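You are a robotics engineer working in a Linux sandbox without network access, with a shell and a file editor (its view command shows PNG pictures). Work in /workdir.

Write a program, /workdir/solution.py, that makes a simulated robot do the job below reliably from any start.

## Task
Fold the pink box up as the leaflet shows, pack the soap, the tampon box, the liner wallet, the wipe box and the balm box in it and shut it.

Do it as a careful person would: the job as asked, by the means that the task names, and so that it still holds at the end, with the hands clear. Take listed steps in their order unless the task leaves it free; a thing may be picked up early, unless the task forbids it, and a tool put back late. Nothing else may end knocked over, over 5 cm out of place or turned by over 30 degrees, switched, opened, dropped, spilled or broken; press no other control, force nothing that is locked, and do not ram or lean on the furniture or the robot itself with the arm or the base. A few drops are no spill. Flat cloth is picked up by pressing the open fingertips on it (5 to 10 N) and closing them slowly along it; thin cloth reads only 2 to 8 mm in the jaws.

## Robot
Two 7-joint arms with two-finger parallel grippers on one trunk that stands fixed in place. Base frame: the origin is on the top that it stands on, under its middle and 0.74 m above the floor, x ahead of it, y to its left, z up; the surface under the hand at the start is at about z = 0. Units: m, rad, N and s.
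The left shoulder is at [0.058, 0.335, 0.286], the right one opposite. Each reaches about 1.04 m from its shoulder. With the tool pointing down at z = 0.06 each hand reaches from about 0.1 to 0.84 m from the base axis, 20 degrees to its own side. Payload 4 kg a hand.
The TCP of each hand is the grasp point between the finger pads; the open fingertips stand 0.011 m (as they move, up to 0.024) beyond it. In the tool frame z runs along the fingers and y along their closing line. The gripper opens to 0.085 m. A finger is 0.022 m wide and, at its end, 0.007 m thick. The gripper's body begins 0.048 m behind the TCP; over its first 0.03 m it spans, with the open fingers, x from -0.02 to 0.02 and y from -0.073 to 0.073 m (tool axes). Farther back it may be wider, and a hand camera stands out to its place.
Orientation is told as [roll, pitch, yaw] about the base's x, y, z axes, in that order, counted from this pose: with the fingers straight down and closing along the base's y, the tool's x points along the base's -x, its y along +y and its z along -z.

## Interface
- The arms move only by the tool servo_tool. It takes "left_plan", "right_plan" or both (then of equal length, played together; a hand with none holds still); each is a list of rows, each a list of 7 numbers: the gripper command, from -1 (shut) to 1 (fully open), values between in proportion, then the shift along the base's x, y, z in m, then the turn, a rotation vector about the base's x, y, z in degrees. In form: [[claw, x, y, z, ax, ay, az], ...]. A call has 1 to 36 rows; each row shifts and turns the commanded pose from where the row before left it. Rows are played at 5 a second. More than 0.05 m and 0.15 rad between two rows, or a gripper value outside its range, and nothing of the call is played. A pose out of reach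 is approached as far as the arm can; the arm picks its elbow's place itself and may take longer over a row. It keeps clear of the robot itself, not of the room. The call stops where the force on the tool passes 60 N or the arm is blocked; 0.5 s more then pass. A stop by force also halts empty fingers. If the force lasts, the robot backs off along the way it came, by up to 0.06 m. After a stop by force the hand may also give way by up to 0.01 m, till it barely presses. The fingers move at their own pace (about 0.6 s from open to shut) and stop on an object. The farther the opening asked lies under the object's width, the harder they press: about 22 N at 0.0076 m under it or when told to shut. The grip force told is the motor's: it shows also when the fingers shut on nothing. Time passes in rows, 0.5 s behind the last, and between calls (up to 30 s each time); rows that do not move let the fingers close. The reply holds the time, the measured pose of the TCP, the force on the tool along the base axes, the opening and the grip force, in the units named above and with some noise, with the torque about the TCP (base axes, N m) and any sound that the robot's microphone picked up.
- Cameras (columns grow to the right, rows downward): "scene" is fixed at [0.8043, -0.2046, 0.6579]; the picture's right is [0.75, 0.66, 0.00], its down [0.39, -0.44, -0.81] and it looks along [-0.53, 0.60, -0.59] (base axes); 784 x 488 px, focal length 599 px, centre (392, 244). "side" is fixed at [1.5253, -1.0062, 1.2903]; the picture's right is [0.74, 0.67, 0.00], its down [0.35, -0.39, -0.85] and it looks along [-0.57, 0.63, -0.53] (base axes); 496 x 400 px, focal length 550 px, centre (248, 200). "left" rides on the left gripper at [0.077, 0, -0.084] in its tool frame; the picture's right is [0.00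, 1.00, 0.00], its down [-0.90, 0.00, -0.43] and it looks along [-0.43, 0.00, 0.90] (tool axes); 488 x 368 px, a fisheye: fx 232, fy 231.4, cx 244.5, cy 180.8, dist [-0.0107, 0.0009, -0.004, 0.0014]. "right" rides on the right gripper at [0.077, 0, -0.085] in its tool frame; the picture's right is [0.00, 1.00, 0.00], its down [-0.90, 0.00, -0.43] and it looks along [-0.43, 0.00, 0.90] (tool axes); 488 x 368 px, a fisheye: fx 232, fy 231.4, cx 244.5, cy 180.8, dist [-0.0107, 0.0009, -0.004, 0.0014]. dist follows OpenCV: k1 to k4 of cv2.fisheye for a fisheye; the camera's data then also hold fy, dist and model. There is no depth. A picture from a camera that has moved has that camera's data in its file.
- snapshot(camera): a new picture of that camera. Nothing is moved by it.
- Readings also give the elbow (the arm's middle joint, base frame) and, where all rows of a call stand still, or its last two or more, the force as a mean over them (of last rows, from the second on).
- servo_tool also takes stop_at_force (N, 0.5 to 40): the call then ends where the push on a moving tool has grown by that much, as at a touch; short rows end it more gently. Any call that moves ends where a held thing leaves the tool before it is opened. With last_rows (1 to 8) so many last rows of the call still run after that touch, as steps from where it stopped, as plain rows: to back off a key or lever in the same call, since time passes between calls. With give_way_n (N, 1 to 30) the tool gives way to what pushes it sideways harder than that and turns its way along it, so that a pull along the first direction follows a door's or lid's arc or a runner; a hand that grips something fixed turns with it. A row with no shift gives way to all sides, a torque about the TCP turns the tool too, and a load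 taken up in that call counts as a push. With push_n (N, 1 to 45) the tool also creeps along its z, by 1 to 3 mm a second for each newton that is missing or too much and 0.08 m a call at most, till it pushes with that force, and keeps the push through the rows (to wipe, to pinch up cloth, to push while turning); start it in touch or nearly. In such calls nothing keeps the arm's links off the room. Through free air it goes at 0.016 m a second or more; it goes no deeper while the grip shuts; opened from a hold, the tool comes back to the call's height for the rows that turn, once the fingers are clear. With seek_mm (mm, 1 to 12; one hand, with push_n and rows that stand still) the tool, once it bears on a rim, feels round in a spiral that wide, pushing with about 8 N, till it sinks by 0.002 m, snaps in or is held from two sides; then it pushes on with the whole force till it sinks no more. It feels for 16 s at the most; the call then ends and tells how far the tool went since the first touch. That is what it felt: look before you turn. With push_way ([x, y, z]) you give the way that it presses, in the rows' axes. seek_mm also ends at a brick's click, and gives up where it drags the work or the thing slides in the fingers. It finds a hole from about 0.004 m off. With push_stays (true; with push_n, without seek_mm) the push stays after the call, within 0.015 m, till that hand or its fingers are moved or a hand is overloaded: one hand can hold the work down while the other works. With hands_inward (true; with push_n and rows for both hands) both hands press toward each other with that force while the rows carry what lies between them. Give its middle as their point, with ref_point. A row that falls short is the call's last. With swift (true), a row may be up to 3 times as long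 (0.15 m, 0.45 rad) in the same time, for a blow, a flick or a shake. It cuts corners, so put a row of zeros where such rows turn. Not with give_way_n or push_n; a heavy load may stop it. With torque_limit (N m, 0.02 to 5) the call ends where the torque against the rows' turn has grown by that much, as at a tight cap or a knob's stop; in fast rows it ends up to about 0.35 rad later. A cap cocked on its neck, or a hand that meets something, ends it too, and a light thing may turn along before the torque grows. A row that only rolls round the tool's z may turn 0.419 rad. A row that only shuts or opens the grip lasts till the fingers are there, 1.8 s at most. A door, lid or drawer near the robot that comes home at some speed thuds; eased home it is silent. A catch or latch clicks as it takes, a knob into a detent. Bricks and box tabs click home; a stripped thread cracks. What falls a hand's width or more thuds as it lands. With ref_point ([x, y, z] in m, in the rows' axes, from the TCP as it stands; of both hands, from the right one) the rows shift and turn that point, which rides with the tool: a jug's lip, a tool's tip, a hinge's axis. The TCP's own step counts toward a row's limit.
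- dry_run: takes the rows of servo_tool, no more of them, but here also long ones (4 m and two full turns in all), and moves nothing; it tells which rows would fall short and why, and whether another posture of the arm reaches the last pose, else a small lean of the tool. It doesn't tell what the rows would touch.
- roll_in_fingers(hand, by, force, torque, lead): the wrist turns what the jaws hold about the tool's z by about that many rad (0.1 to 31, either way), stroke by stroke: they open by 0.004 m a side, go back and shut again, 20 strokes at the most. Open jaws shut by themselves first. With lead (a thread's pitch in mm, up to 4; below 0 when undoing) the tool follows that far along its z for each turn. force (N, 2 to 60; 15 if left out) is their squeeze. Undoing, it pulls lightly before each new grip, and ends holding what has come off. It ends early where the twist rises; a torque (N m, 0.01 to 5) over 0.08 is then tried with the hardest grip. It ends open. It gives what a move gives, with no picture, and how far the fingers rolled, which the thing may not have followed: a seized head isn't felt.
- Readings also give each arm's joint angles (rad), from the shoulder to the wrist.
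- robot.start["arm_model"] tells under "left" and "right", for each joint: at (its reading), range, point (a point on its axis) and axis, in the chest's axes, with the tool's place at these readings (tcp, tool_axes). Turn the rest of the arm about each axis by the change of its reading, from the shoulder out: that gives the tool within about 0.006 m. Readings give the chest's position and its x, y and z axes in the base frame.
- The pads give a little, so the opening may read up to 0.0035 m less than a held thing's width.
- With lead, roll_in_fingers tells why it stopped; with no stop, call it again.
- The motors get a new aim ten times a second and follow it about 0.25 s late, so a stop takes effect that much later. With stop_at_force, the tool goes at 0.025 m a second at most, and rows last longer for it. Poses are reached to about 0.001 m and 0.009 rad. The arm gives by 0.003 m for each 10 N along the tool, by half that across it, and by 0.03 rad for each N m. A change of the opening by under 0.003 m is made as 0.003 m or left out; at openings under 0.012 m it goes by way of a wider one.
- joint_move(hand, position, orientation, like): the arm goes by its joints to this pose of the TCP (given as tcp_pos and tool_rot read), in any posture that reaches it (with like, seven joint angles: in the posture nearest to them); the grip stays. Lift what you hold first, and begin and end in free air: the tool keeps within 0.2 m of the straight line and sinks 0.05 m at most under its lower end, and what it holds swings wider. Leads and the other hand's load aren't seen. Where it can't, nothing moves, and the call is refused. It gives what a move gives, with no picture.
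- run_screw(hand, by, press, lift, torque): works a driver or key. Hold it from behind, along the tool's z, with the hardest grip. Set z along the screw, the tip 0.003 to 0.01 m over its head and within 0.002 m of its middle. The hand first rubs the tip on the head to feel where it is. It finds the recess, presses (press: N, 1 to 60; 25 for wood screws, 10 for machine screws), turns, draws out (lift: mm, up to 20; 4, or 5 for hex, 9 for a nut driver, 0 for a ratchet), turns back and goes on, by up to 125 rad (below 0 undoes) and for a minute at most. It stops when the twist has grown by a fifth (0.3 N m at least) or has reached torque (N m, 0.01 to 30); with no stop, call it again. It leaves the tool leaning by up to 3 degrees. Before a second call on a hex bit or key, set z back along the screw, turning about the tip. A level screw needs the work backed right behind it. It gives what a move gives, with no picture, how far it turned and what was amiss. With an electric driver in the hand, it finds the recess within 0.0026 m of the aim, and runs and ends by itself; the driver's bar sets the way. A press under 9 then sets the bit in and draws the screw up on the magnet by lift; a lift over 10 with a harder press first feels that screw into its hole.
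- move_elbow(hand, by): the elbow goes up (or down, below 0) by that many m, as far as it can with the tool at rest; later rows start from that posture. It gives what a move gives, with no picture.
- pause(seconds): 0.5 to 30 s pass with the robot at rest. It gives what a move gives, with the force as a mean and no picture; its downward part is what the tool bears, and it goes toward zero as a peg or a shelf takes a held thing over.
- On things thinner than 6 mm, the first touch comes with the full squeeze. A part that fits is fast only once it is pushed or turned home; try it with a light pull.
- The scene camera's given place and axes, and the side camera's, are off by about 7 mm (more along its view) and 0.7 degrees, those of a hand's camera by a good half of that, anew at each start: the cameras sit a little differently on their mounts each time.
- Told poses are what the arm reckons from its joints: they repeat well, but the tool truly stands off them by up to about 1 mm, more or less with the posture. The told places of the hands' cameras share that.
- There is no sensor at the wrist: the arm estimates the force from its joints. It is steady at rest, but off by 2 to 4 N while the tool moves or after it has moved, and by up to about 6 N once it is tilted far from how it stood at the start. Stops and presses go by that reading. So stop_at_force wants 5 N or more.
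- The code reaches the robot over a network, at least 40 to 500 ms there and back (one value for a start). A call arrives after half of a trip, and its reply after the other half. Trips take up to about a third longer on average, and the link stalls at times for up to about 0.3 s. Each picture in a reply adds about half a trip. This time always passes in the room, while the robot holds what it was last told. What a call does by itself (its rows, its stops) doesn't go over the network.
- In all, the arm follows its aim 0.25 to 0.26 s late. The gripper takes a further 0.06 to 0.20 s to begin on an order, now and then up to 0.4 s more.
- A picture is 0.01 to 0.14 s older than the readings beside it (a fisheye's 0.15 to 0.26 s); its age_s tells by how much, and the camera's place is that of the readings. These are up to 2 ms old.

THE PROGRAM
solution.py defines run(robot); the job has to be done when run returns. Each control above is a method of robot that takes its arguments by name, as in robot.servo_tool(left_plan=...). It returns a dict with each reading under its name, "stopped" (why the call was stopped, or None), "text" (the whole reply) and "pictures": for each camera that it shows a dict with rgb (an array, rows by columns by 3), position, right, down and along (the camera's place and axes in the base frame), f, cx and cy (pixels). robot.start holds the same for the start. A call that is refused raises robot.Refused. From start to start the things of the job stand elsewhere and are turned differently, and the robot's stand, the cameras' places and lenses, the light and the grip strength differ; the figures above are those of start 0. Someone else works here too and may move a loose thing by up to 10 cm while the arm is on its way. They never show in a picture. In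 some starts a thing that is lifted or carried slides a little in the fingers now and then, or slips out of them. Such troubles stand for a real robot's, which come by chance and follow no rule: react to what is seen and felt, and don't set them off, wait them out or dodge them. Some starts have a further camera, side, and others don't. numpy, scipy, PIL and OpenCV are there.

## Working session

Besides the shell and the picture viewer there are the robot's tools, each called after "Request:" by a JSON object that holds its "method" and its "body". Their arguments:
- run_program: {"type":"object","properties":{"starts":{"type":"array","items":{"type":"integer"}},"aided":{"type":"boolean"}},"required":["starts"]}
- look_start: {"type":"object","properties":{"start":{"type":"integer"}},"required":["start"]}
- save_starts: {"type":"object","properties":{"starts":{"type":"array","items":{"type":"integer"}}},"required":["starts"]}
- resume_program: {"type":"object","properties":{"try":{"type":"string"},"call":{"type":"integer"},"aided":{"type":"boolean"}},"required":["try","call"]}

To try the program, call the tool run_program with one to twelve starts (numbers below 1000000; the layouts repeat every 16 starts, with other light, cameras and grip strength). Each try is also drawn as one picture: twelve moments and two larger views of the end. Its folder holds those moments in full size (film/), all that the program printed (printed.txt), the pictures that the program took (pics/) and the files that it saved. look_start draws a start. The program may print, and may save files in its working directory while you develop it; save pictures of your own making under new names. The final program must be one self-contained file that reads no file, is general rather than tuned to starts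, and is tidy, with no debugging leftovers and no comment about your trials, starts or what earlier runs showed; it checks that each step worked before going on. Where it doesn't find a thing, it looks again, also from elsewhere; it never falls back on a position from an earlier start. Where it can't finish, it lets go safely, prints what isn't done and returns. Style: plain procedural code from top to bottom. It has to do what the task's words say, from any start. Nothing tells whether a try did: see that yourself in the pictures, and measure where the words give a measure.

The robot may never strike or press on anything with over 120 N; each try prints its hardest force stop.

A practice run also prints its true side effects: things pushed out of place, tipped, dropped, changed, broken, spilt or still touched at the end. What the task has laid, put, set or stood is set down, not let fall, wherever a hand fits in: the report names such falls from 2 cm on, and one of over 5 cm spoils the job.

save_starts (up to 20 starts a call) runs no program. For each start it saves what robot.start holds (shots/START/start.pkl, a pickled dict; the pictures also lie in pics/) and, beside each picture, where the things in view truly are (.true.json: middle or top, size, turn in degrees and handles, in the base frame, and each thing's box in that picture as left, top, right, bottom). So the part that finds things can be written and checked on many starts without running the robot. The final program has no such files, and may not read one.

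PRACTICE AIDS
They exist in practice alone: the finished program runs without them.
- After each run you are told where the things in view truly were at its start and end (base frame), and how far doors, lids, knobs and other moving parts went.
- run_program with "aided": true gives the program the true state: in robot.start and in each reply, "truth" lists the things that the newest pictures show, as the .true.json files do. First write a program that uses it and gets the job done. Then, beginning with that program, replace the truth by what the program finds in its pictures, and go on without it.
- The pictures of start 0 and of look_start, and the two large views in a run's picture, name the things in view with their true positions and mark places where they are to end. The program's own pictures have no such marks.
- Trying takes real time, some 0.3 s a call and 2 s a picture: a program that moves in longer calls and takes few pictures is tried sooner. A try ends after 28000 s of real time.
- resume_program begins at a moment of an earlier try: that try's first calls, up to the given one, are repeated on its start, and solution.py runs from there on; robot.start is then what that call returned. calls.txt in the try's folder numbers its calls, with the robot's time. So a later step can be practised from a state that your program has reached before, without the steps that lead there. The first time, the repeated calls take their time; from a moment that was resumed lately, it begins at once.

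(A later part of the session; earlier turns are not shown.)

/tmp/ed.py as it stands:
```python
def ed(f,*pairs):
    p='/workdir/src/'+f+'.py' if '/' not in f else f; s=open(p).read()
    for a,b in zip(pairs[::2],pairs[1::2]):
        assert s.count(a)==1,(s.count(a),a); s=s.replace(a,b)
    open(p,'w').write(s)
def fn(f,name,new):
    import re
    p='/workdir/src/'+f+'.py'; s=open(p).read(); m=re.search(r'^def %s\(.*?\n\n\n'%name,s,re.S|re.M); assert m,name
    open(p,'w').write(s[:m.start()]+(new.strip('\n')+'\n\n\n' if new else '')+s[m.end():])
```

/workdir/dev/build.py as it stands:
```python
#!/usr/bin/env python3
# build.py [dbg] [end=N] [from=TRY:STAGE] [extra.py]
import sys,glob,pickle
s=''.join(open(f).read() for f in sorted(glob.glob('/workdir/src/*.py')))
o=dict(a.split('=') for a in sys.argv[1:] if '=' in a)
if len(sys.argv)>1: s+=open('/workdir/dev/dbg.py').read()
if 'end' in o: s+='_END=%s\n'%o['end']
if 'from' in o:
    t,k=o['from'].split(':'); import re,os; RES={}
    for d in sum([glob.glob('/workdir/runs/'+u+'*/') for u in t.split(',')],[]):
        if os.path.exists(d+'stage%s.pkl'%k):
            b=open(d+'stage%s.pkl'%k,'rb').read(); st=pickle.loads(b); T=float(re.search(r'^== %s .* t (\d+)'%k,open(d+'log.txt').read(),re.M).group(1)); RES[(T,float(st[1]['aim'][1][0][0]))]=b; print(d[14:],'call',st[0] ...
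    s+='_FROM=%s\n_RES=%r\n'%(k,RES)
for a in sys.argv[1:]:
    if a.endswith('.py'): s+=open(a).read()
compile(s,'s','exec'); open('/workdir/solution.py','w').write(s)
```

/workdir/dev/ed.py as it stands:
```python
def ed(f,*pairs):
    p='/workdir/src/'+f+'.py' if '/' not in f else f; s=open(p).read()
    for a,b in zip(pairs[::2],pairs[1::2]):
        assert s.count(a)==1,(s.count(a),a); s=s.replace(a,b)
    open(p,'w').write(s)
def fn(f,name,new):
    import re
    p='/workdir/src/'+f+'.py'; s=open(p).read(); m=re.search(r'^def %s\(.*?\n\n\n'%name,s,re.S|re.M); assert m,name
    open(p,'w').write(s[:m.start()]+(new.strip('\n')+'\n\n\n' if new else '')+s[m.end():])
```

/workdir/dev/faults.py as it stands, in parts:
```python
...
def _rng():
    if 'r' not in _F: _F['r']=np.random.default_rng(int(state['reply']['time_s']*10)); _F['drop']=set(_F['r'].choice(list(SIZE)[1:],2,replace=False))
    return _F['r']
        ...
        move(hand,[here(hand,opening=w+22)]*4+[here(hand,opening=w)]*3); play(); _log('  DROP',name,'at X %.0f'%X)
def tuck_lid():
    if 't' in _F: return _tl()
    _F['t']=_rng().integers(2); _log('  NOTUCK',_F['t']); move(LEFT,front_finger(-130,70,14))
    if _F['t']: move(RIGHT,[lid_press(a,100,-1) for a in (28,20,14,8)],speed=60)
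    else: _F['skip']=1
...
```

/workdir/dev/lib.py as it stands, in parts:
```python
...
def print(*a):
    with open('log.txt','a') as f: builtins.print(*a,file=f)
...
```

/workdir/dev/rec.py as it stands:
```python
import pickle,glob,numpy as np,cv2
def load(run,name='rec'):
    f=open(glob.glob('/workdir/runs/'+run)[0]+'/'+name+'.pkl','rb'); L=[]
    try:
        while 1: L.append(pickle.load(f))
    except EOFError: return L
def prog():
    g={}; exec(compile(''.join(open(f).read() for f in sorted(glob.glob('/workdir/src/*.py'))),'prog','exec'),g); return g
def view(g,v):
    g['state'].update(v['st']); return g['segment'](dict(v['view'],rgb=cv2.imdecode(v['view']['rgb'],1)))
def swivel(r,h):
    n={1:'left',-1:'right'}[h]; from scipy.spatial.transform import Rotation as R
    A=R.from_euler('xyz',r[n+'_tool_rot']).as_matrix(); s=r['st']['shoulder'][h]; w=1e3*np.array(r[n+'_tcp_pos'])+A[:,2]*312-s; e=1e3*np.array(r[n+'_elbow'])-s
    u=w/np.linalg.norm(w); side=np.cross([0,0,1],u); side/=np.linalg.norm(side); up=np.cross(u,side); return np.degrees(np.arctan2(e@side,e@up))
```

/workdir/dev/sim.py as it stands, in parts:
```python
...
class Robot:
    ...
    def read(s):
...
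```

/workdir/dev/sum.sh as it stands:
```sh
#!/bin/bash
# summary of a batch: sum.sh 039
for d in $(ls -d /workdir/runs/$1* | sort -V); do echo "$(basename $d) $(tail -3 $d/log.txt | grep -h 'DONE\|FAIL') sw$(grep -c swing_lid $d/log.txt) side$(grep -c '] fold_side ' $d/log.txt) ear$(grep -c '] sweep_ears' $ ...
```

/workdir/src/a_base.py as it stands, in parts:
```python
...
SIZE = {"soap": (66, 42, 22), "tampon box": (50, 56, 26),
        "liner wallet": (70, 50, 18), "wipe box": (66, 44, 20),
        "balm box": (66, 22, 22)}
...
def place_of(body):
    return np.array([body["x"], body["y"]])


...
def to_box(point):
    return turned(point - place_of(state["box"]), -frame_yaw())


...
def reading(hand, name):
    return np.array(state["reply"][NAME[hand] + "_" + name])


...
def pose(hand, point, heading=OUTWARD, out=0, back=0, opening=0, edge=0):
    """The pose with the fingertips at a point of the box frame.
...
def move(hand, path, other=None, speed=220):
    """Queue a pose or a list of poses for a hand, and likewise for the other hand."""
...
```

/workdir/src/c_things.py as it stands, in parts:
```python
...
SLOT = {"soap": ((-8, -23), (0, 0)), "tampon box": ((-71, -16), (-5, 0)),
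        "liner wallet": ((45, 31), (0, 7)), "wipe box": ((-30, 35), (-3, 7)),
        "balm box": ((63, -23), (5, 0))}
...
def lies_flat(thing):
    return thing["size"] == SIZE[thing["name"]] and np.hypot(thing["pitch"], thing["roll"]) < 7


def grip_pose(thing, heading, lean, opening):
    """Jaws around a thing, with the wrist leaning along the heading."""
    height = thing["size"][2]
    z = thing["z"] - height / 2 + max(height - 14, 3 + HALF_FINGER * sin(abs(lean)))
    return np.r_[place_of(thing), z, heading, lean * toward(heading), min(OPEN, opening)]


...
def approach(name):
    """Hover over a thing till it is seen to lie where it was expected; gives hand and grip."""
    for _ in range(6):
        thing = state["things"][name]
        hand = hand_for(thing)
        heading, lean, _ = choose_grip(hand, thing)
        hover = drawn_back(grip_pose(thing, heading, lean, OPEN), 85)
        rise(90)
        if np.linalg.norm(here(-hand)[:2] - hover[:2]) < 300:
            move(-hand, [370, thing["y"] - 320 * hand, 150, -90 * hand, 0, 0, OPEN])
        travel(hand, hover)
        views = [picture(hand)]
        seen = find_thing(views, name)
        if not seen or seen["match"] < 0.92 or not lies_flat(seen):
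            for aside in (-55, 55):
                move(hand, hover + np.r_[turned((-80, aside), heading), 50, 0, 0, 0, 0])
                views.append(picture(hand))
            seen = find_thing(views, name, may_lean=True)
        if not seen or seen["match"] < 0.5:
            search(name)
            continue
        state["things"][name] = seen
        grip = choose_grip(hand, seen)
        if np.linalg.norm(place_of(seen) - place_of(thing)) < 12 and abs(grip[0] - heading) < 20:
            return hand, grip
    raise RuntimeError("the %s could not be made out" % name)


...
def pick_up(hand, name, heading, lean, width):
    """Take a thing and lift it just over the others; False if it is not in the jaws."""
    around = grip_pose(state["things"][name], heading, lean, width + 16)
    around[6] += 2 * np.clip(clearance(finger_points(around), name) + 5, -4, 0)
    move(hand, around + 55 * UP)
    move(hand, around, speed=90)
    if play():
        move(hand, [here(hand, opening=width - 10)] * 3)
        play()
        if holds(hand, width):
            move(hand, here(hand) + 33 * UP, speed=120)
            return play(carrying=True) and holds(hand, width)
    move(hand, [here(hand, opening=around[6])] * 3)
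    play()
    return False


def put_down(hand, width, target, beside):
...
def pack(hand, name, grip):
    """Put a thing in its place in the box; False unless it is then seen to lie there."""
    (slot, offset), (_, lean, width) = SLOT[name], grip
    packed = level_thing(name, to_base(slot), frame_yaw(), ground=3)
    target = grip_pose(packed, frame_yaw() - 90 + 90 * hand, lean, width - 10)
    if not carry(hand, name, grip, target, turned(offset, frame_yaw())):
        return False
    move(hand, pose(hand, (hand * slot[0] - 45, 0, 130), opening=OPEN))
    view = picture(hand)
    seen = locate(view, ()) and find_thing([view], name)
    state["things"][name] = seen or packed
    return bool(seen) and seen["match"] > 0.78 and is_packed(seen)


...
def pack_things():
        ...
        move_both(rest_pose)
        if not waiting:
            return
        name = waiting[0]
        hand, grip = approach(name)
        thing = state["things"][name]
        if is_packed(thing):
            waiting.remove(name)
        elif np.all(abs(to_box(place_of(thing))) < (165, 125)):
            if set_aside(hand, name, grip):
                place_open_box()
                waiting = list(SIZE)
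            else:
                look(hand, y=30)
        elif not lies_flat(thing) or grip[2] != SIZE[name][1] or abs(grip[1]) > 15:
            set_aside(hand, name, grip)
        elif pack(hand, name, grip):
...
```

Request:
{"method": "run_program", "body": {"starts": [1009,1011,1001,1003], "aided": true}}

```text
start 1009: the program ran to its end; ended at 459 s after 157 calls; force stops 0; side effects: none; picture: runs/047_start1009/film.png
truly, at the start (base frame, m): pink box middle [0.227, 0.264, 0.002], turned 71.0 degrees; soap middle [0.439, 0.1, 0.011], turned -61.0 degrees; pink box inside top [0.226, 0.264, 0.003], turned 71.0 degrees; tampon box middle [0.16, 0.02, 0.013], turned -116.0 degrees; liner wallet middle [0.304, -0.011, 0.009], turned -84.0 degrees; wipe box middle [0.326, 0.533, 0.01], turned 137.0 degrees; balm box middle [0.34, 0.664, 0.011], turned 10.0 degrees; pink box left front ear middle [0.279, 0.105, 0.002], turned to -0.0 degrees (shut 90.0, open 0.0); pink box inner wall middle [0.368, 0.216, 0.002], turned to 0.0 degrees (shut 90.0, open 0.0); pink box wall top middle [0.343, 0.225, 0.002], turned to -0.0 degrees (shut 90.0, open 0.0); pink box front wall middle [0.319, 0.233, 0.002], turned to -0.0 degrees (shut 90.0, open 0.0); pink box left side middle [0.184, 0.137, 0.002], turned to 0.0 degrees (shut 90.0, open 0.0); pink box right front ear middle [0.364, 0.359, 0.002], turned to -0.0 degrees (shut 90.0, open 0.0); pink box right side middle [0.27, 0.391, 0.002], turned to 0.0 degrees (shut 90.0, open 0.0)
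truly, at the end (base frame, m): pink box middle [0.376, -0.001, 0.002], turned 89.0 degrees; soap middle [0.403, -0.009, 0.014], turned -89.0 degrees; pink box inside top [0.374, -0.001, 0.003], turned 89.0 degrees; tampon box middle [0.393, -0.073, 0.016], turned 179.0 degrees; liner wallet middle [0.341, 0.043, 0.012], turned -90.0 degrees; wipe box middle [0.343, -0.03, 0.013], turned 89.0 degrees; balm box middle [0.401, 0.063, 0.014], turned 90.0 degrees; pink box left side middle [0.375, -0.113, 0.024], turned to 89.4 degrees (shut 90.0, open 0.0); pink box right side middle [0.377, 0.11, 0.024], turned to 89.4 degrees (shut 90.0, open 0.0); pink box left lid wing middle [0.372, -0.107, 0.027], turned to 94.5 degrees (shut 90.0, open 0.0); pink box right lid wing middle [0.374, 0.104, 0.027], turned to 94.5 degrees (shut 90.0, open 0.0); pink box left back ear middle [0.304, -0.087, 0.024], turned to 89.6 degrees (shut 90.0, open 0.0); pink box right back ear middle [0.306, 0.086, 0.024], turned to 89.6 degrees (shut 90.0, open 0.0); pink box left front ear middle [0.446, -0.085, 0.024], turned to 89.6 degrees (shut 90.0, open 0.0); pink box right front ear middle [0.448, 0.081, 0.024], turned to 89.6 degrees (shut 90.0, open 0.0); pink box lid middle [0.371, -0.001, 0.044], turned to 92.4 degrees (shut 90.0, open 0.0)
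truly, parts that move: pink box left front ear turns from 90 (shut) to 0 (open) degrees: -0 at the start, -16.6 to 118.3 on the way, 89.6 at the end; pink box inner wall turns from 90 (shut) to 0 (open) degrees: 0 at the start, 0 to 107.8 on the way, 91 at the end; pink box wall top turns from 90 (shut) to 0 (open) degrees: -0 at the start, -0 to 97.7 on the way, 88.1 at the end; pink box front wall turns from 90 (shut) to 0 (open) degrees: -0 at the start, -0 to 90.4 on the way, 89.3 at the end; pink box left side turns from 90 (shut) to 0 (open) degrees: 0 at the start, 0 to 143.4 on the way, 89.4 at the end; pink box right front ear turns from 90 (shut) to 0 (open) degrees: -0 at the start, -13.6 to 122.6 on the way, 89.6 at the end; pink box right side turns from 90 (shut) to 0 (open) degrees: 0 at the start, 0 to 142.4 on the way, 89.4 at the end; pink box right back ear turns from 90 (shut) to 0 (open) degrees: 0 at the start, -13.9 to 89.6 on the way, 89.6 at the end
The box is folded, packed and shut.

start 1011: the program ran to its end; ended at 420 s after 158 calls; force stops 0; side effects: none; picture: runs/047_start1011/film.png
truly, at the start (base frame, m): pink box middle [0.398, 0.241, 0.002], turned 77.0 degrees; soap middle [0.132, 0.073, 0.011], turned 62.0 degrees; pink box inside top [0.397, 0.242, 0.003], turned 77.0 degrees; tampon box middle [0.23, -0.052, 0.013], turned -77.0 degrees; liner wallet middle [0.352, 0.028, 0.009], turned -122.0 degrees; wipe box middle [0.354, 0.472, 0.01], turned -126.0 degrees; balm box middle [0.443, 0.509, 0.011], turned -116.0 degrees; pink box left side middle [0.368, 0.11, 0.002], turned to 0.0 degrees (shut 90.0, open 0.0); pink box left front ear middle [0.465, 0.089, 0.002], turned to -0.0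 degrees (shut 90.0, open 0.0); pink box left back ear middle [0.275, 0.132, 0.002], turned to 0.0 degrees (shut 90.0, open 0.0); pink box front wall middle [0.493, 0.22, 0.002], turned to -0.0 degrees (shut 90.0, open 0.0); pink box left lid wing middle [0.184, 0.163, 0.002], turned to 0.0 degrees (shut 90.0, open 0.0); pink box wall top middle [0.518, 0.214, 0.002], turned to -0.0 degrees (shut 90.0, open 0.0); pink box right side middle [0.428, 0.372, 0.002], turned to 0.0 degrees (shut 90.0, open 0.0); pink box inner wall middle [0.543, 0.208, 0.002], turned to -0.0 degrees (shut 90.0, open 0.0); pink box back wall middle [0.304, 0.263, 0.002], turned to -0.0 degrees (shut 90.0, open 0.0)
truly, at the end (base frame, m): pink box middle [0.373, 0.0, 0.002], turned 90.0 degrees; soap middle [0.397, -0.01, 0.014], turned -88.0 degrees; pink box inside top [0.371, 0.0, 0.003], turned 90.0 degrees; tampon box middle [0.39, -0.071, 0.016], turned -180.0 degrees; liner wallet middle [0.341, 0.046, 0.012], turned 90.0 degrees; wipe box middle [0.338, -0.027, 0.013], turned -90.0 degrees; balm box middle [0.395, 0.063, 0.014], turned -90.0 degrees; pink box right side middle [0.373, 0.112, 0.024], turned to 89.3 degrees (shut 90.0, open 0.0); pink box left side middle [0.373, -0.111, 0.024], turned to 89.3 degrees (shut 90.0, open 0.0); pink box right lid wing middle [0.37, 0.106, 0.027], turned to 93.9 degrees (shut 90.0, open 0.0); pink box left lid wing middle [0.37, -0.105, 0.027], turned to 93.9 degrees (shut 90.0, open 0.0); pink box left back ear middle [0.302, -0.086, 0.024], turned to 89.6 degrees (shut 90.0, open 0.0); pink box right front ear middle [0.444, 0.084, 0.024], turned to 89.6 degrees (shut 90.0, open 0.0); pink box left front ear middle [0.444, -0.083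, 0.024], turned to 89.6 degrees (shut 90.0, open 0.0); pink box lid middle [0.368, 0.0, 0.044], turned to 92.3 degrees (shut 90.0, open 0.0); pink box wall top middle [0.444, 0.001, 0.047], turned to 87.9 degrees (shut 90.0, open 0.0)
truly, parts that move: pink box left side turns from 90 (shut) to 0 (open) degrees: 0 at the start, 0 to 143.8 on the way, 89.3 at the end; pink box left front ear turns from 90 (shut) to 0 (open) degrees: -0 at the start, -17.7 to 123.5 on the way, 89.6 at the end; pink box left back ear turns from 90 (shut) to 0 (open) degrees: 0 at the start, -18.1 to 89.6 on the way, 89.6 at the end; pink box front wall turns from 90 (shut) to 0 (open) degrees: -0 at the start, -0 to 90 on the way, 89.3 at the end; pink box left lid wing turns from 90 (shut) to 0 (open) degrees: 0 at the start, 0 to 172 on the way, 93.9 at the end; pink box wall top turns from 90 (shut) to 0 (open) degrees: -0 at the start, -0 to 97.5 on the way, 87.9 at the end; pink box right side turns from 90 (shut) to 0 (open) degrees: 0 at the start, 0 to 143.7 on the way, 89.3 at the end; pink box inner wall turns from 90 (shut) to 0 (open) degrees: -0 at the start, -0 to 109 on the way, 91.2 at the end
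The box is folded, packed and shut.

start 1001: the program ran to its end; ended at 590 s after 241 calls; force stops 0; side effects: none; picture: runs/047_start1001/film.png
truly, at the start (base frame, m): pink box middle [0.316, 0.311, 0.002], turned 90.0 degrees; soap middle [0.42, 0.067, 0.011], turned -83.0 degrees; pink box inside top [0.314, 0.311, 0.003], turned 90.0 degrees; tampon box middle [0.315, -0.046, 0.013], turned -27.0 degrees; liner wallet middle [0.254, -0.179, 0.009], turned -20.0 degrees; wipe box middle [0.26, 0.591, 0.01], turned -78.0 degrees; balm box middle [0.429, 0.555, 0.011], turned 118.0 degrees; pink box left front ear middle [0.415, 0.176, 0.002], turned to -0.0 degrees (shut 90.0, open 0.0); pink box left side middle [0.315, 0.177, 0.002], turned to 0.0 degrees (shut 90.0, open 0.0); pink box right front ear middle [0.416, 0.444, 0.002], turned to -0.0 degrees (shut 90.0, open 0.0); pink box right side middle [0.317, 0.445, 0.002], turned to 0.0 degrees (shut 90.0, open 0.0); pink box left back ear middle [0.219, 0.178, 0.002], turned to 0.0 degrees (shut 90.0, open 0.0); pink box right back ear middle [0.221, 0.445, 0.002], turned to 0.0 degrees (shut 90.0, open 0.0); pink box front wall middle [0.413, 0.31, 0.002], turned to -0.0 degrees (shut 90.0, open 0.0); pink box wall top middle [0.439, 0.31, 0.002], turned to -0.0 degrees (shut 90.0, open 0.0); pink box left lid wing middle [0.124, 0.188, 0.002], turned to 0.0 degrees (shut 90.0, open 0.0)
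truly, at the end (base frame, m): pink box middle [0.371, 0.003, 0.002], turned 90.0 degrees; soap middle [0.398, -0.007, 0.014], turned -91.0 degrees; pink box inside top [0.369, 0.003, 0.003], turned 90.0 degrees; tampon box middle [0.388, -0.068, 0.016], turned 180.0 degrees; liner wallet middle [0.345, 0.046, 0.012], turned -90.0 degrees; wipe box middle [0.337, -0.029, 0.013], turned -90.0 degrees; balm box middle [0.399, 0.065, 0.014], turned 90.0 degrees; pink box right side middle [0.371, 0.115, 0.024], turned to 89.4 degrees (shut 90.0, open 0.0); pink box right lid wing middle [0.367, 0.109, 0.027], turned to 94.0 degrees (shut 90.0, open 0.0); pink box left side middle [0.371, -0.109, 0.024], turned to 89.4 degrees (shut 90.0, open 0.0); pink box left lid wing middle [0.367, -0.103, 0.027], turned to 94.0 degrees (shut 90.0, open 0.0); pink box right back ear middle [0.3, 0.09, 0.024], turned to 89.4 degrees (shut 90.0, open 0.0); pink box left back ear middle [0.3, -0.083, 0.024], turned to 89.4 degrees (shut 90.0, open 0.0); pink box right front ear middle [0.442, 0.086, 0.024], turned to 89.6 degrees (shut 90.0, open 0.0); pink box left front ear middle [0.442, -0.08, 0.024], turned to 89.6 degrees (shut 90.0, open 0.0); pink box lid middle [0.365, 0.003, 0.044], turned to 93.5 degrees (shut 90.0, open 0.0)
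truly, parts that move: pink box left front ear turns from 90 (shut) to 0 (open) degrees: -0 at the start, -16.4 to 115.7 on the way, 89.6 at the end; pink box left side turns from 90 (shut) to 0 (open) degrees: 0 at the start, 0 to 143.3 on the way, 89.4 at the end; pink box right front ear turns from 90 (shut) to 0 (open) degrees: -0 at the start, -17.2 to 115.4 on the way, 89.6 at the end; pink box right side turns from 90 (shut) to 0 (open) degrees: 0 at the start, 0 to 143.6 on the way, 89.4 at the end; pink box left back ear turns from 90 (shut) to 0 (open) degrees: 0 at the start, -16.8 to 89.4 on the way, 89.4 at the end; pink box right back ear turns from 90 (shut) to 0 (open) degrees: 0 at the start, -17.5 to 89.4 on the way, 89.4 at the end; pink box front wall turns from 90 (shut) to 0 (open) degrees: -0 at the start, -0 to 90.4 on the way, 89.3 at the end; pink box wall top turns from 90 (shut) to 0 (open) degrees: -0 at the start, -0 to 97.7 on the way, 88.8 at the end
The box is folded, packed and shut.

start 1003: the program ran to its end; ended at 401 s after 166 calls; force stops 0; side effects: none; picture: runs/047_start1003/film.png
truly, at the start (base frame, m): pink box middle [0.314, 0.237, 0.002], turned 97.0 degrees; soap middle [0.37, -0.002, 0.011], turned -47.0 degrees; pink box inside top [0.312, 0.237, 0.003], turned 97.0 degrees; tampon box middle [0.284, -0.034, 0.013], turned -12.0 degrees; liner wallet middle [0.253, -0.181, 0.009], turned 90.0 degrees; wipe box middle [0.265, 0.495, 0.01], turned -45.0 degrees; balm box middle [0.285, 0.576, 0.011], turned 4.0 degrees; pink box left side middle [0.331, 0.104, 0.002], turned to 0.0 degrees (shut 90.0, open 0.0); pink box left front ear middle [0.43, 0.117, 0.002], turned to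 -0.0 degrees (shut 90.0, open 0.0); pink box left back ear middle [0.236, 0.092, 0.002], turned to 0.0 degrees (shut 90.0, open 0.0); pink box right front ear middle [0.395, 0.382, 0.002], turned to -0.0 degrees (shut 90.0, open 0.0); pink box front wall middle [0.41, 0.249, 0.002], turned to -0.0 degrees (shut 90.0, open 0.0); pink box left lid wing middle [0.141, 0.089, 0.002], turned to 0.0 degrees (shut 90.0, open 0.0); pink box right side middle [0.297, 0.37, 0.002], turned to 0.0 degrees (shut 90.0, open 0.0); pink box wall top middle [0.436, 0.253, 0.002], turned to -0.0 degrees (shut 90.0, open 0.0); pink box inner wall middle [0.461, 0.256, 0.002], turned to -0.0 degrees (shut 90.0, open 0.0)
truly, at the end (base frame, m): pink box middle [0.371, 0.0, 0.002], turned 90.0 degrees; soap middle [0.399, -0.007, 0.014], turned -90.0 degrees; pink box inside top [0.37, 0.0, 0.003], turned 90.0 degrees; tampon box middle [0.388, -0.07, 0.016], turned 0.0 degrees; liner wallet middle [0.343, 0.046, 0.012], turned 90.0 degrees; wipe box middle [0.336, -0.028, 0.013], turned -90.0 degrees; balm box middle [0.399, 0.064, 0.014], turned 90.0 degrees; pink box right side middle [0.371, 0.112, 0.024], turned to 89.3 degrees (shut 90.0, open 0.0); pink box right lid wing middle [0.369, 0.106, 0.027], turned to 93.4 degrees (shut 90.0, open 0.0); pink box left side middle [0.372, -0.111, 0.024], turned to 89.3 degrees (shut 90.0, open 0.0); pink box left lid wing middle [0.369, -0.105, 0.027], turned to 93.5 degrees (shut 90.0, open 0.0); pink box right back ear middle [0.3, 0.087, 0.024], turned to 89.8 degrees (shut 90.0, open 0.0); pink box left back ear middle [0.301, -0.086, 0.024], turned to 89.8 degrees (shut 90.0, open 0.0); pink box right front ear middle [0.442,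 0.084, 0.024], turned to 89.6 degrees (shut 90.0, open 0.0); pink box left front ear middle [0.442, -0.083, 0.024], turned to 89.6 degrees (shut 90.0, open 0.0); pink box lid middle [0.367, 0.0, 0.044], turned to 91.9 degrees (shut 90.0, open 0.0)
truly, parts that move: pink box left side turns from 90 (shut) to 0 (open) degrees: 0 at the start, 0 to 142.7 on the way, 89.3 at the end; pink box left front ear turns from 90 (shut) to 0 (open) degrees: -0 at the start, -14.1 to 116.3 on the way, 89.6 at the end; pink box left back ear turns from 90 (shut) to 0 (open) degrees: 0 at the start, -14.4 to 89.8 on the way, 89.8 at the end; pink box right front ear turns from 90 (shut) to 0 (open) degrees: -0 at the start, -17.7 to 118.3 on the way, 89.6 at the end; pink box front wall turns from 90 (shut) to 0 (open) degrees: -0 at the start, -0 to 90.5 on the way, 89.3 at the end; pink box left lid wing turns from 90 (shut) to 0 (open) degrees: 0 at the start, 0 to 172 on the way, 93.5 at the end; pink box right side turns from 90 (shut) to 0 (open) degrees: 0 at the start, 0 to 143.8 on the way, 89.3 at the end; pink box wall top turns from 90 (shut) to 0 (open) degrees: -0 at the start, -0 to 97.6 on the way, 88.2 at the end
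The box is folded, packed and shut.
```

```bash
cd /workdir; dev/sum.sh 047; sed -n '/== 7/,/== 8/p' runs/047_start1001/log.txt | cut -c1-130
```

```text
047_start1001 DONE sw1 side2 ear4 roll2 pin1 wing4 clk2   row 11 (right hand): left;[129|353] carry;  row 10 (left hand): left;[215|528] carry;
047_start1003 DONE sw1 side2 ear4 roll3 pin2 wing4 clk2 
047_start1009 DONE sw1 side2 ear4 roll2 pin2 wing4 clk2 
047_start1011 DONE sw1 side2 ear4 roll2 pin3 wing4 clk2   row 22 (left hand): left;[72|217] pinch_front;
== 7 pack_things call 100 t 296 cpu 21
  see True m0.98 (403 4 89.4) BW~14 FL~35 box(2 5 y-0.0)
[103|303] centre_box L(55 -70 13|1 0 0|w10) IW=91
  see True m0.98 (375 0 89.6) BW~14 FL~36 box(2 5 y0.2)
[106|312] approach box(2 5 y0.1)
  approach soap: (315 -250 90) h22 m0.97 err(0 -1 -0) z11
[108|314] pick_up R(-251 58 7|1 0 2|w58) box(2 5 y0.1)
[109|316] pick_up R(-251 58 9|2 0 -2|w42) box(2 5 y0.1)
[110|317] pick_up R(-251 58 42|1 0 -1|w42) box(2 5 y0.1)
[111|320] carry box(2 5 y0.2)
[112|322] put_down R(-9 -23 12|-1 0 1|w42) box(2 5 y0.2)
[113|324] pack box(2 3 y0.3)
  see True m0.98 (372 0 89.7)  box(2 0 y0.2)
  pack soap: (400 -9 89) h22 m0.99 err(1 -1 -0) z14
  approach tamp: (410 -252 88) h26 m0.96 err(-1 0 -2) z13
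[117|331] pick_up R(-253 -39 12|1 1 2|w72)
[118|333] pick_up R(-252 -39 14|0 1 -2|w55)
[119|334] pick_up R(-253 -39 47|0 0 -1|w55)
[121|338] put_down R(-71 -17 17|-1 0 0|w55)
  see True m0.97 (373 1 89.4)  box(1 1 y0.4)
  pack tamp: (388 -69 89) h26 m0.93 err(0 0 -1) z16
  approach line: (365 -325 90) h18 m0.97 err(-1 0 -1) z9
[126|348] pick_up R(-326 5 3|0 0 0|w66)
[127|349] pick_up R(-326 4 5|0 1 -2|w47)
[128|350] pick_up R(-326 5 38|1 1 -1|w47)
  STOP stopped in row 11 (right hand): the held thing left the tool; the commanded pose is now the measured one
[129|353] carry L(260 3 150|2 2 -1|w85) R(45 38 75|1 0 0|w40)
  carry line: (337 38 89) h18 m0.93 err(0 0 -0) z12
  see True m0.96 (374 1 89.4)  box(1 2 y0.3)
[134|363] approach LID=2
  approach line: (338 40 89) h18 m0.93 err(1 2 -0) z12
  approach wipe: (263 591 102) h20 m0.97 err(3 0 -0) z10
[138|372] pick_up L(588 116 6|1 0 0|w60)
[139|374] pick_up L(589 117 7|0 0 0|w43)
[140|375] pick_up L(588 117 40|2 0 -2|w44)
[142|382] put_down L(-32 36 16|0 5 12|w43) box(4 -3 y0.3)
[143|384] pack box(4 -3 y0.1)
  see True m0.98 (382 2 89.4)  box(3 5 y0.1)
  pack wipe: (339 -30 92) h20 m0.96 err(2 -2 2) z22
[145|386] look box(3 5 y0.2)
  see True m0.97 (382 3 89.7)  box(2 5 y-0.1)
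[147|392] approach box(2 5 y-0.0)
  approach wipe: (337 -22 89) h20 m0.93 err(0 6 -1) z22
[149|395] pick_up R(-25 45 9|1 -1 1|w60) box(2 5 y-0.1)
[150|397] pick_up R(-24 44 10|1 0 -1|w43) box(2 5 y-0.1)
[151|398] pick_up R(-25 44 42|2 -1 -1|w43) box(2 5 y-0.1)
[152|400] carry R(-328 16 39|1 0 1|w43) box(2 5 y-0.0)
[153|402] put_down R(-328 15 7|1 0 1|w43) box(2 5 y-0.0)
[154|406] look box(2 5 y-0.1)
  see True m0.97 (382 2 89.6) BW~14 FL~37 box(3 5 y0.0)
[156|410] centre_box L(56 -71 13|2 1 0|w10) box(3 2 y-0.6)
[157|414] look box(3 1 y-0.5)
  see True m0.97 (375 1 89.6) BW~14 FL~36 box(2 4 y-0.1)
[159|419] approach box(2 4 y-0.1)
  approach soap: (396 -6 87) h22 m0.85 err(-2 1 -2) z14
[161|422] approach box(2 4 y-0.0)
[163|424] approach box(2 4 y-0.1)
  approach soap: (398 -10 87) h22 m0.89 err(0 -3 -2) z14
[165|432] approach box(2 4 y-0.1)
  approach tamp: (387 -68 88) h26 m0.84 err(0 1 -1) z16
[167|434] approach box(2 4 y-0.1)
[169|436] approach box(2 4 y-0.1)
  approach tamp: (387 -69 90) h26 m0.88 err(0 0 1) z16
[171|445] approach box(2 4 y0.0)
  approach line: (337 40 89) h18 m0.94 err(0 1 -0) z12
[173|448] pick_up R(40 38 7|0 0 1|w66) box(2 4 y-0.1)
[174|449] pick_up R(39 38 8|1 0 -1|w47) box(2 4 y-0.1)
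[175|450] pick_up R(40 39 41|1 0 0|w47) box(2 4 y0.0)
[176|453] carry R(-250 -36 38|1 0 0|w47) box(2 4 y-0.1)
[177|454] put_down R(-250 -36 5|1 0 1|w47) box(2 4 y-0.1)
[178|459] look box(2 4 y-0.1)
  see True m0.97 (376 0 89.5) BW~14 FL~37 box(3 5 y-0.0)
[180|465] approach box(3 5 y-0.0)
  approach soap: (396 -6 87) h22 m0.86 err(-2 1 -2) z14
[182|467] approach box(3 5 y-0.0)
[184|470] approach box(3 5 y-0.0)
  approach soap: (398 -9 88) h22 m0.88 err(0 -2 -1) z14
[186|477] approach box(3 5 y-0.0)
  approach tamp: (387 -69 89) h26 m0.84 err(0 0 -0) z16
[188|480] approach box(3 5 y-0.0)
[190|482] approach box(3 5 y-0.1)
  approach tamp: (387 -69 90) h26 m0.87 err(0 0 1) z16
[192|487] approach box(3 5 y-0.1)
  approach line: (410 -249 89) h18 m0.99 err(-1 1 -1) z9
[194|490] pick_up R(-249 -36 4|0 1 2|w66) box(3 5 y-0.1)
[195|492] pick_up R(-249 -36 5|0 1 0|w47) box(3 5 y-0.1)
[196|493] pick_up R(-249 -36 39|1 1 -2|w47) box(3 5 y-0.1)
[197|496] carry box(3 5 y-0.0)
[198|497] put_down R(45 31 8|1 2 2|w47) box(3 5 y-0.0)
[199|500] pack box(3 5 y-0.0)
  see True m0.98 (371 0 89.9)  box(3 0 y-0.4)
  pack line: (345 43 90) h18 m0.94 err(-1 -2 0) z12
[201|504] approach box(3 0 y-0.4)
  approach wipe: (365 -329 89) h20 m0.97 err(0 0 -1) z10
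[203|506] pick_up R(-330 5 6|2 0 1|w60) box(3 0 y-0.4)
[204|508] pick_up R(-329 5 8|1 0 -2|w44) box(3 0 y-0.4)
[205|509] pick_up R(-329 5 41|1 0 -1|w44) box(3 0 y-0.4)
[206|511] carry box(3 0 y-0.3)
[207|513] put_down R(-30 34 10|0 2 0|w44) box(3 0 y-0.4)
[208|515] pack box(3 0 y-0.4)
  see True m0.97 (372 1 89.7)  box(2 1 y-0.1)
  pack wipe: (336 -30 89) h20 m0.94 err(-1 -1 -1) z13
  approach balm: (433 555 117) h22 m0.94 err(4 0 -1) z11
[212|523] pick_up L(553 -58 8|2 0 -1|w38)
[213|524] pick_up L(554 -58 8|1 0 -2|w22)
[214|526] pick_up L(554 -58 41|1 0 -1|w22)
  STOP stopped in row 10 (left hand): the held thing left the tool; the commanded pose is now the measured one
[215|528] carry L(215 -33 46|1 1 -2|w12) R(-260 -2 150|1 1 0|w85)
  carry balm: (416 307 102) h22 m0.95 err(4 0 -1) z11
  see True m0.97 (376 -1 89.5)  box(4 5 y0.1)
[220|536] approach box(4 5 y0.0)
  approach balm: (416 305 103) h22 m0.96 err(4 -2 -0) z11
[222|539] pick_up L(306 -37 7|0 0 1|w38) box(4 5 y0.1)
[223|540] pick_up L(306 -37 8|0 2 1|w22) box(4 5 y0.1)
[224|541] pick_up L(307 -37 41|2 1 -1|w22) box(4 5 y0.1)
[225|544] carry box(4 5 y0.1)
[226|546] put_down L(63 -24 11|2 1 -1|w22) box(4 5 y0.1)
[227|549] pack box(4 5 y0.1)
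  see True m0.95 (376 -2 89.3)  box(5 5 y0.2)
  pack balm: (404 63 89) h22 m0.97 err(5 -2 -1) z14
[229|552] run box(5 5 y0.2)
== 8 shut_lid call 229 t 552 cpu 50
```

```bash
cd /workdir && ls runs/046_start1009/pics/*.png | xargs -n1 basename | tr '\n' ' '; cat runs/046_start1009/pics/002_left.json; echo; sed -n '/== 4/,/== 5/p' runs/047_start1011/log.txt | cut -c1-150;  sed -n '/== 4/,/== 5/p' runs/047_start1003/log.txt | cut -c1-150; cat runs/046_start1011/printed.txt; awk '{printf "%s:%s:%s ",$1,$2,substr($4,1,2)}' runs/046_start1011/calls.txt
```

```text
000_left.png 000_right.png 000_scene.png 000_side.png 002_left.png 003_right.png 006_left.png 007_right.png 011_left.png 012_right.png 015_right.png 024_right.png 034_right.png 043_right.png 046_right.png 051_right.png 057_left.png 063_left.png 069_left.png 077_left.png 084_right.png 098_left.png 106_left.png 111_left.png 115_right.png 120_right.png 122_left.png 126_left.png 128_right.png 136_right.png 138_right.png 145_right.png 147_right.png 149_right.png 157_right.png 159_right.png 161_right.png 163_right.png 165_right.png 171_right.png 173_right.png 175_right.png 177_right.png 179_right.png 187_left.png 189_right.png 191_right.png 194_right.png 196_right.png 198_right.png 200_right.png 202_right.png 210_right.png 212_right.png 220_right.png 222_left.png 229_left.png 232_left.png 239_left.png 241_left.png 242_right.png 249_left.png 250_right.png {"position": [0.3402, 0.5981, 0.3453], "right": [1.0, -0.0029, -0.0035], "down": [-0.0011, -0.9028, 0.4299], "along": [-0.0044, -0.4299, -0.9028], "f": 232.0, "cx": 244.5, "cy": 180.8, "fy": 231.4, "dist": [-0.0107, 0.0009, -0.004, 0.0014], "model": "fisheye", "age_s": 0.225}
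== 4 fold_front call 65 t 192 cpu 18
[67|198] press L(64 34 5|-1 2 19|w0) R(-50 -189 7|0 -2 0|w0)
[68|199] press L(64 34 5|0 4 32|w0) R(-50 -190 8|0 -2 0|w0)
[69|207] roll_front L(64 35 5|0 4 32|w0) R(-50 -34 6|-1 2 3|w0) box(-3 1 y-1.0) LS=90 RS=90 LFE=91 RFE=91 FW=90 WT=98 IW=56
[70|208] roll_front L(64 35 5|0 4 32|w0) R(-50 -33 3|-1 3 10|w0) box(-3 1 y-1.0)
[71|212] pinch_front L(58 -71 9|0 0 0|w23) box(-3 -6 y-0.4) WT=91 IW=69
  STOP stopped in row 22 (left hand): the held thing left the tool; the commanded pose is now the measured one
[72|217] pinch_front L(58 -71 7|-1 0 -2|w9) R(-58 -71 7|0 1 0|w9) box(-3 0 y-0.1) LS=88 RS=88 WT=71 IW=109
[73|218] pinch_front L(58 -70 7|-1 1 -2|w9) R(-58 -71 6|-1 0 -1|w9) box(-3 0 y-0.0)
  heard click, click
[74|223] lock_front L(60 -74 50|2 -1 16|w0) R(-60 -74 49|-3 1 17|w0) box(-3 -2 y0.8 t4) WT=90 IW=89
[75|225] look box(-3 -1 y0.8)
  see True m0.97 (370 -4 90.5) FW~85 WT~98 IW~90 box(1 -3 y0.3)
== 5 fold_back call 76 t 225 cpu 19
== 4 fold_front call 69 t 178 cpu 19
[70|181] roll_front box(0 -3 y0.1)
  elbow r -26>-12 1.4s 
[72|184] press L(65 35 5|3 3 22|w0) R(-50 -190 9|-2 1 -1|w0) box(0 -3 y0.1)
[73|184] press L(65 35 5|4 4 30|w0) R(-50 -190 9|-2 1 -1|w0) box(-1 -3 y0.3)
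[74|192] roll_front L(64 35 5|3 6 33|w0) R(-49 -34 5|-4 2 3|w0) LS=91 RS=91 LFE=92 RFE=92 FW=90 WT=98 IW=54
[75|193] roll_front L(64 35 5|3 6 32|w0) R(-49 -32 3|-3 4 12|w0)
[76|197] pinch_front L(58 -70 8|-2 -2 1|w25) R(-60 -20 70|-2 -1 0|w0) box(-1 -6 y-0.8) LFE=90 RFE=90 IW=63
[77|202] pinch_front L(58 -72 7|0 -2 4|w9) R(-58 -70 7|-3 4 -1|w9) LS=88 RS=88 WT=72 IW=109
  heard click, click
[78|207] lock_front L(60 -74 49|2 -2 18|w0) R(-60 -73 49|-4 1 17|w0) box(-2 -3 y-0.1 t5) WT=90 IW=89
  see True m0.98 (373 -3 89.1) FW~85 WT~-1 IW~102 box(1 -1 y0.8)
== 5 fold_back call 80 t 210 cpu 20
The box is folded, packed and shut.
1:3.1:se 2:3.3:sn 3:3.5:sn 4:6.5:se 5:6.6:sn 6:6.8:sn 7:9.8:se 8:11.9:mo 9:12.0:sn 10:12.2:sn 11:29.2:se 12:29.3:sn 13:31.6:se 14:32.9:se 15:33.9:se 16:37.4:se 17:38.6:se 18:44.1:se 19:44.2:sn 20:46.3:se 21:47.5:se 22:48.5:se 23:53.0:se 24:54.2:se 25:59.9:se 26:60.1:sn 27:62.4:se 28:63.6:se 29:64.7:se 30:69.3:se 31:70.6:se 32:73.5:se 33:73.7:sn 34:80.6:se 35:80.7:sn 36:83.8:se 37:84.7:se 38:92.2:se 39:94.4:se 40:94.5:sn 41:100.2:se 42:103.5:se 43:108.5:se 44:108.6:sn 45:111.8:se 46:112.6:se 47:114.2:se 48:117.2:se 49:117.4:sn 50:120.4:se 51:121.2:se 52:129.4:se 53:131.8:se 54:131.9:sn 55:135.9:se 56:156.6:pa 57:159.7:se 58:159.8:sn 59:163.0:se 60:163.8:se 61:171.7:se 62:176.3:se 63:178.6:se 64:178.7:sn 65:181.7:se 66:182.5:se 67:190.4:se 68:195.1:se 69:197.1:se 70:197.3:sn 71:200.5:se 72:202.2:se 73:203.0:se 74:211.1:se 75:212.0:se 76:216.5:se 77:221.7:se 78:226.5:se 79:228.6:se 80:228.7:sn 81:232.5:se 82:240.4:se 83:243.8:se 84:251.8:se 85:254.2:se 86:254.4:sn 87:262.7:se 88:265.3:se 89:267.4:se 90:267.5:sn 91:270.5:se 92:271.4:se 93:275.0:se 94:275.1:sn 95:283.5:se 96:286.1:se 97:288.2:se 98:288.3:sn 99:292.0:se 100:292.1:sn 101:296.3:se 102:300.1:se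 103:300.2:sn 104:303.7:se 105:303.9:sn 106:306.2:se 107:307.4:se 108:308.5:se 109:311.5:se 110:313.3:se 111:315.5:se 112:315.6:sn 113:320.2:se 114:320.3:sn 115:322.6:se 116:324.1:se 117:325.1:se 118:328.1:se 119:330.7:se 120:332.7:se 121:332.9:sn 122:336.6:se 123:336.7:sn 124:339.0:se 125:340.3:se 126:341.3:se 127:344.0:se 128:345.8:se 129:347.9:se 130:348.0:sn 131:352.7:se 132:352.8:sn 133:355.1:se 134:356.4:se 135:357.4:se 136:361.0:se 137:362.9:se 138:364.9:se 139:365.0:sn 140:370.3:se 141:370.4:sn 142:372.8:se 143:374.1:se 144:375.1:se 145:378.5:se 146:380.4:se 147:382.6:se 148:382.8:sn 149:388.5:se 150:388.7:sn 151:389.0:sn 152:397.1:se 153:397.9:se 154:398.8:se 155:405.2:se 156:411.9:se 157:418.1:se 158:418.3:sn 159:418.6:sn 160:421.6:se 
```

```bash
cd /workdir && for r in 046_start1011 047_start1011 046_start1010 046_start1008; do echo $r; awk '{d=$2-p; p=$2; if($4=="snapshot") printf "| "; else printf "%.1f%s ",d,($4=="servo_tool"?"":substr($4,1,2))}' runs/$r/calls.txt; echo; done
cat > dev/off.py <<'E'
import sys,json; sys.path.insert(0,'/workdir/dev')
from rec import *
def pics(run):
    o=[]
    for f in sorted(glob.glob('/workdir/runs/%s/pics/*t.png'%run)):
        v=json.load(open(f[:-3]+'json')); v['rgb']=cv2.imread(f)[...,::-1].copy(); v['hand']=1 if 'left' in f else -1; v['n']=int(f.split('/')[-1][:3]); o.append(v)
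    return o
def calib(g,V):
    s=g['state']; H=(1,-1); views=V[:8]
    s['mount']={h:np.zeros(6) for h in H}; s['grey']={h:g['table_grey']([v for v in views if v['hand']==h]) for h in H}
    views=[g['segment'](v) for v in views]
    s['box']=g['fit'](views,g['rough_place'](views,{'name':'box'},3,range(-90,270,6)),g['PLACE'],calibrate=True)
def folded(x=372):
    b=dict(name='box',x=x,y=0,yaw=90,floor=0,lid=3,flap=36); b['back wall']=14
    for k in('front wall','wall top','inner wall'): b[k]=90
    for s in(1,-1):
        for k in('side','front ear','back ear','wing'): b[k,s]=90
    return b
if __name__=='__main__':
    g=prog(); V=pics(sys.argv[1]); calib(g,V); s=g['state']; s['box']=folded()
    for n in sys.argv[3:]:
        v=g['segment']([v for v in V if v['n']==int(n)][0]); ok=g['locate'](v,()); t=g['find_thing']([v],sys.argv[2])
        print(n,ok,np.round([s['box'][k] for k in('x','y','yaw','match')],2),t and (np.round(g['to_box'](g['place_of'](t))),round(t['yaw']),t['size'],round(t['match'],2),g['is_packed'](t)))
E
python3 dev/off.py 046_start1009 "tampon box" 157 159 161 163 165 210
```

```text
046_start1011
3.1 | | 3.0 | | 3.0 2.1mo | | 17.0 | 2.3 1.3 1.0 3.5 1.2 5.5 | 2.1 1.2 1.0 4.5 1.2 5.7 | 2.3 1.2 1.1 4.6 1.3 2.9 | 6.9 | 3.1 0.9 7.5 2.2 | 5.7 3.3 5.0 | 3.2 0.8 1.6 3.0 | 3.0 0.8 8.2 2.4 | 4.0 20.7pa 3.1 | 3.2 0.8 7.9 4.6 2.3 | 3.0 0.8 7.9 4.7 2.0 | 3.2 1.7 0.8 8.1 0.9 4.5 5.2 4.8 2.1 | 3.8 7.9 3.4 8.0 2.4 | 8.3 2.6 2.1 | 3.0 0.9 3.6 | 8.4 2.6 2.1 | 3.7 | 4.2 3.8 | 3.5 | 2.3 1.2 1.1 3.0 1.8 2.2 | 4.6 | 2.3 1.5 1.0 3.0 2.6 2.0 | 3.7 | 2.3 1.3 1.0 2.7 1.8 2.1 | 4.7 | 2.3 1.3 1.0 3.6 1.9 2.0 | 5.3 | 2.4 1.3 1.0 3.4 1.9 2.2 | 5.7 | | 8.1 0.8 0.9 6.4 6.7 6.2 | | 3.0 
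047_start1011
3.0 | | 3.0 | | 3.0 2.1mo | | 14.8 | 2.3 1.3 1.0 3.5 1.2 5.5 | 2.2 1.3 1.0 4.5 1.3 5.7 | 2.3 1.3 1.0 4.7 1.3 2.9 | 6.7 | 3.0 0.9 7.6 2.8 | 6.4 3.3 5.6 | 3.9 0.8 7.5 2.8 | 4.1 20.6pa 3.2 | 3.8 0.8 7.9 5.4 2.8 | 2.9 0.8 7.9 5.4 2.8 | 4.0 1.7 0.8 8.0 0.8 4.5 4.7 1.3 4.6 2.3 | 3.8 7.9 3.3 8.0 2.3 | 8.3 2.7 2.0 | 3.2 0.8 3.8 | 8.3 2.7 2.2 | 2.4 2.2 | 4.1 4.1 | 3.4 | 2.3 1.2 1.1 3.0 2.6 2.2 | 3.8 | 2.4 1.2 1.2 3.0 2.6 2.1 | 3.7 | 2.2 1.3 1.0 2.7 1.8 2.0 | 4.7 | 2.2 1.8 1.0 3.5 1.8 2.2 | 5.1 | 2.4 1.2 1.1 3.2 1.9 2.2 | 2.8 3.7 | | 8.1 0.8 0.9 6.4 6.6 6.4 | | 2.8 
046_start1010
3.1 | | 2.9 | | 3.1 2.1mo | | 15.9 | 2.1 1.4 1.1 2.5 1.3 6.0 | 2.4 1.3 1.0 5.0 1.3 3.7 | 2.4 1.3 1.1 2.5 1.3 3.0 | 6.6 | 3.2 0.8 7.6 2.9 | 6.4 3.9 5.5 | 3.8 0.9 7.5 2.5 | 4.0 20.7pa 3.3 | 3.0 0.9 7.9 4.7 2.3 | 3.0 0.9 8.7 4.9 2.1 | 4.0 1.9 0.9 7.9 0.9 4.6 5.3 4.7 2.9 | 3.7 8.7 4.1 7.9 2.3 | 8.3 2.7 2.1 | 3.1 1.2 3.5 | 8.4 2.7 2.1 | 4.6 | 4.8 3.7 | 3.4 | 2.4 1.3 1.1 2.5 1.9 2.1 | 4.0 | 2.5 1.3 1.1 2.1 1.9 2.1 | 3.9 | 2.3 1.8 1.1 3.7 2.6 2.6 | 5.7 | 3.2 1.3 1.1 3.8 1.9 2.1 | 5.5 | 2.5 1.3 1.1 3.6 1.9 2.3 | 6.0 | | 8.0 0.9 0.9 6.5 6.7 6.3 | | 3.1 
046_start1008
3.1 | | 2.9 | | 3.0 2.0mo | | 15.0 | 2.0 1.8 1.1 2.7 1.2 8.1 2.7 | 2.3 1.3 1.0 4.5 1.3 6.1 | 2.3 1.8 1.0 5.1 1.3 3.0 | 4.4 | 3.1 0.9 7.5 2.8 | 5.6 4.8 5.0 | 3.0 0.9 7.5 2.4 | 4.1 20.7pa 3.1 | 3.2 0.9 7.9 4.7 2.2 | 2.9 0.9 7.8 4.8 3.0 | 4.2 1.6 0.9 7.9 0.9 4.8 5.3 4.8 2.3 | 3.9 8.1 3.2 7.9 2.5 | 8.3 2.7 2.0 | 3.1 0.9 3.7 | 8.5 2.6 2.1 | 4.6 | 4.0 4.7 | 3.6 | 2.3 1.3 1.0 3.1 2.5 2.3 | 3.8 | 3.1 2.5 1.1 2.8 2.6 2.2 | 3.8 | 2.3 1.8 1.1 2.8 1.9 2.1 | 5.9 | 2.4 2.5 1.1 4.3 1.8 2.1 | 5.4 | 2.2 1.2 1.1 4.1 1.8 2.8 | 6.0 | | 8.2 0.9 6.4 6.7 6.4 | | 2.8 
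157 True [372.89   2.78  89.94   0.96] (array([-76., -17.]), 90, (50, 56, 26), np.float64(0.97), np.False_)
159 True [372.85   2.59  89.73   0.97] (array([-77., -19.]), 90, (50, 56, 26), np.float64(0.95), np.False_)
161 True [372.4    4.89  90.08   0.96] (array([-82., -20.]), 0, (50, 26, 56), np.float64(0.94), False)
163 True [372.74   3.    89.76   0.95] (array([-77., -20.]), 90, (50, 56, 26), np.float64(0.97), np.False_)
165 True [373.75   2.12  90.     0.97] (array([-72., -15.]), 179, (50, 56, 26), np.float64(0.94), np.False_)
210 True [375.37   1.92  90.64   0.96] (array([-72., -18.]), 91, (50, 56, 26), np.float64(0.99), np.True_)
```

```bash
cd /workdir && python3 - <<'E'
import sys; sys.path.insert(0,'dev')
from ed import *
ed('c_things','"wipe box": ((-30, 35), (-3, 7))','"wipe box": ((-38, 35), (-3, 7))',
'''def grip_pose(''','''def at_box(thing):
    """Whether a thing lies in the box or against it."""
    return np.all(abs(to_box(place_of(thing))) < (165, 125))


def grip_pose(''',
'''seen["match"] < 0.92 or not lies_flat(seen):''','''seen["match"] < 0.92 or not lies_flat(seen) or at_box(seen):''',
'''        elif np.all(abs(to_box(place_of(thing))) < (165, 125)):''','''        elif at_box(thing):''',
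'''    """Put a thing in its place in the box; False unless it is then seen to lie there."""''',
'''    """Put a thing in its place in the box; False unless it is felt and seen to lie there."""''',
'''        return False
    move(hand, pose(hand, (hand * slot[0]''','''        return False
    came_down = reading(hand, "ft_force")[2] < 8
    move(hand, pose(hand, (hand * slot[0]''',
'''    return bool(seen) and seen["match"]''','''    return came_down and bool(seen) and seen["match"]''')
E
python3 - <<'E'
s=open('/workdir/dev/faults.py').read()
open('/workdir/dev/drops.py','w').write(s[:s.index('def tuck_lid')].replace("list(SIZE)[1:],2","list(SIZE),2"))
E
python3 dev/build.py dbg dev/drops.py; diff -r src keep/src046 | head -40
```

```text
diff -r src/c_things.py keep/src046/c_things.py
70c70
<         "liner wallet": ((45, 31), (0, 7)), "wipe box": ((-38, 35), (-3, 7)),
---
>         "liner wallet": ((45, 31), (0, 7)), "wipe box": ((-30, 35), (-3, 7)),
112,116d111
< def at_box(thing):
<     """Whether a thing lies in the box or against it."""
<     return np.all(abs(to_box(place_of(thing))) < (165, 125))
< 
< 
175c170
<         if not seen or seen["match"] < 0.92 or not lies_flat(seen) or at_box(seen):
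---
>         if not seen or seen["match"] < 0.92 or not lies_flat(seen):
322c317
<     """Put a thing in its place in the box; False unless it is felt and seen to lie there."""
---
>     """Put a thing in its place in the box; False unless it is then seen to lie there."""
328d322
<     came_down = reading(hand, "ft_force")[2] < 8
333c327
<     return came_down and bool(seen) and seen["match"] > 0.78 and is_packed(seen)
---
>     return bool(seen) and seen["match"] > 0.78 and is_packed(seen)
365c359
<         elif at_box(thing):
---
>         elif np.all(abs(to_box(place_of(thing))) < (165, 125)):
```

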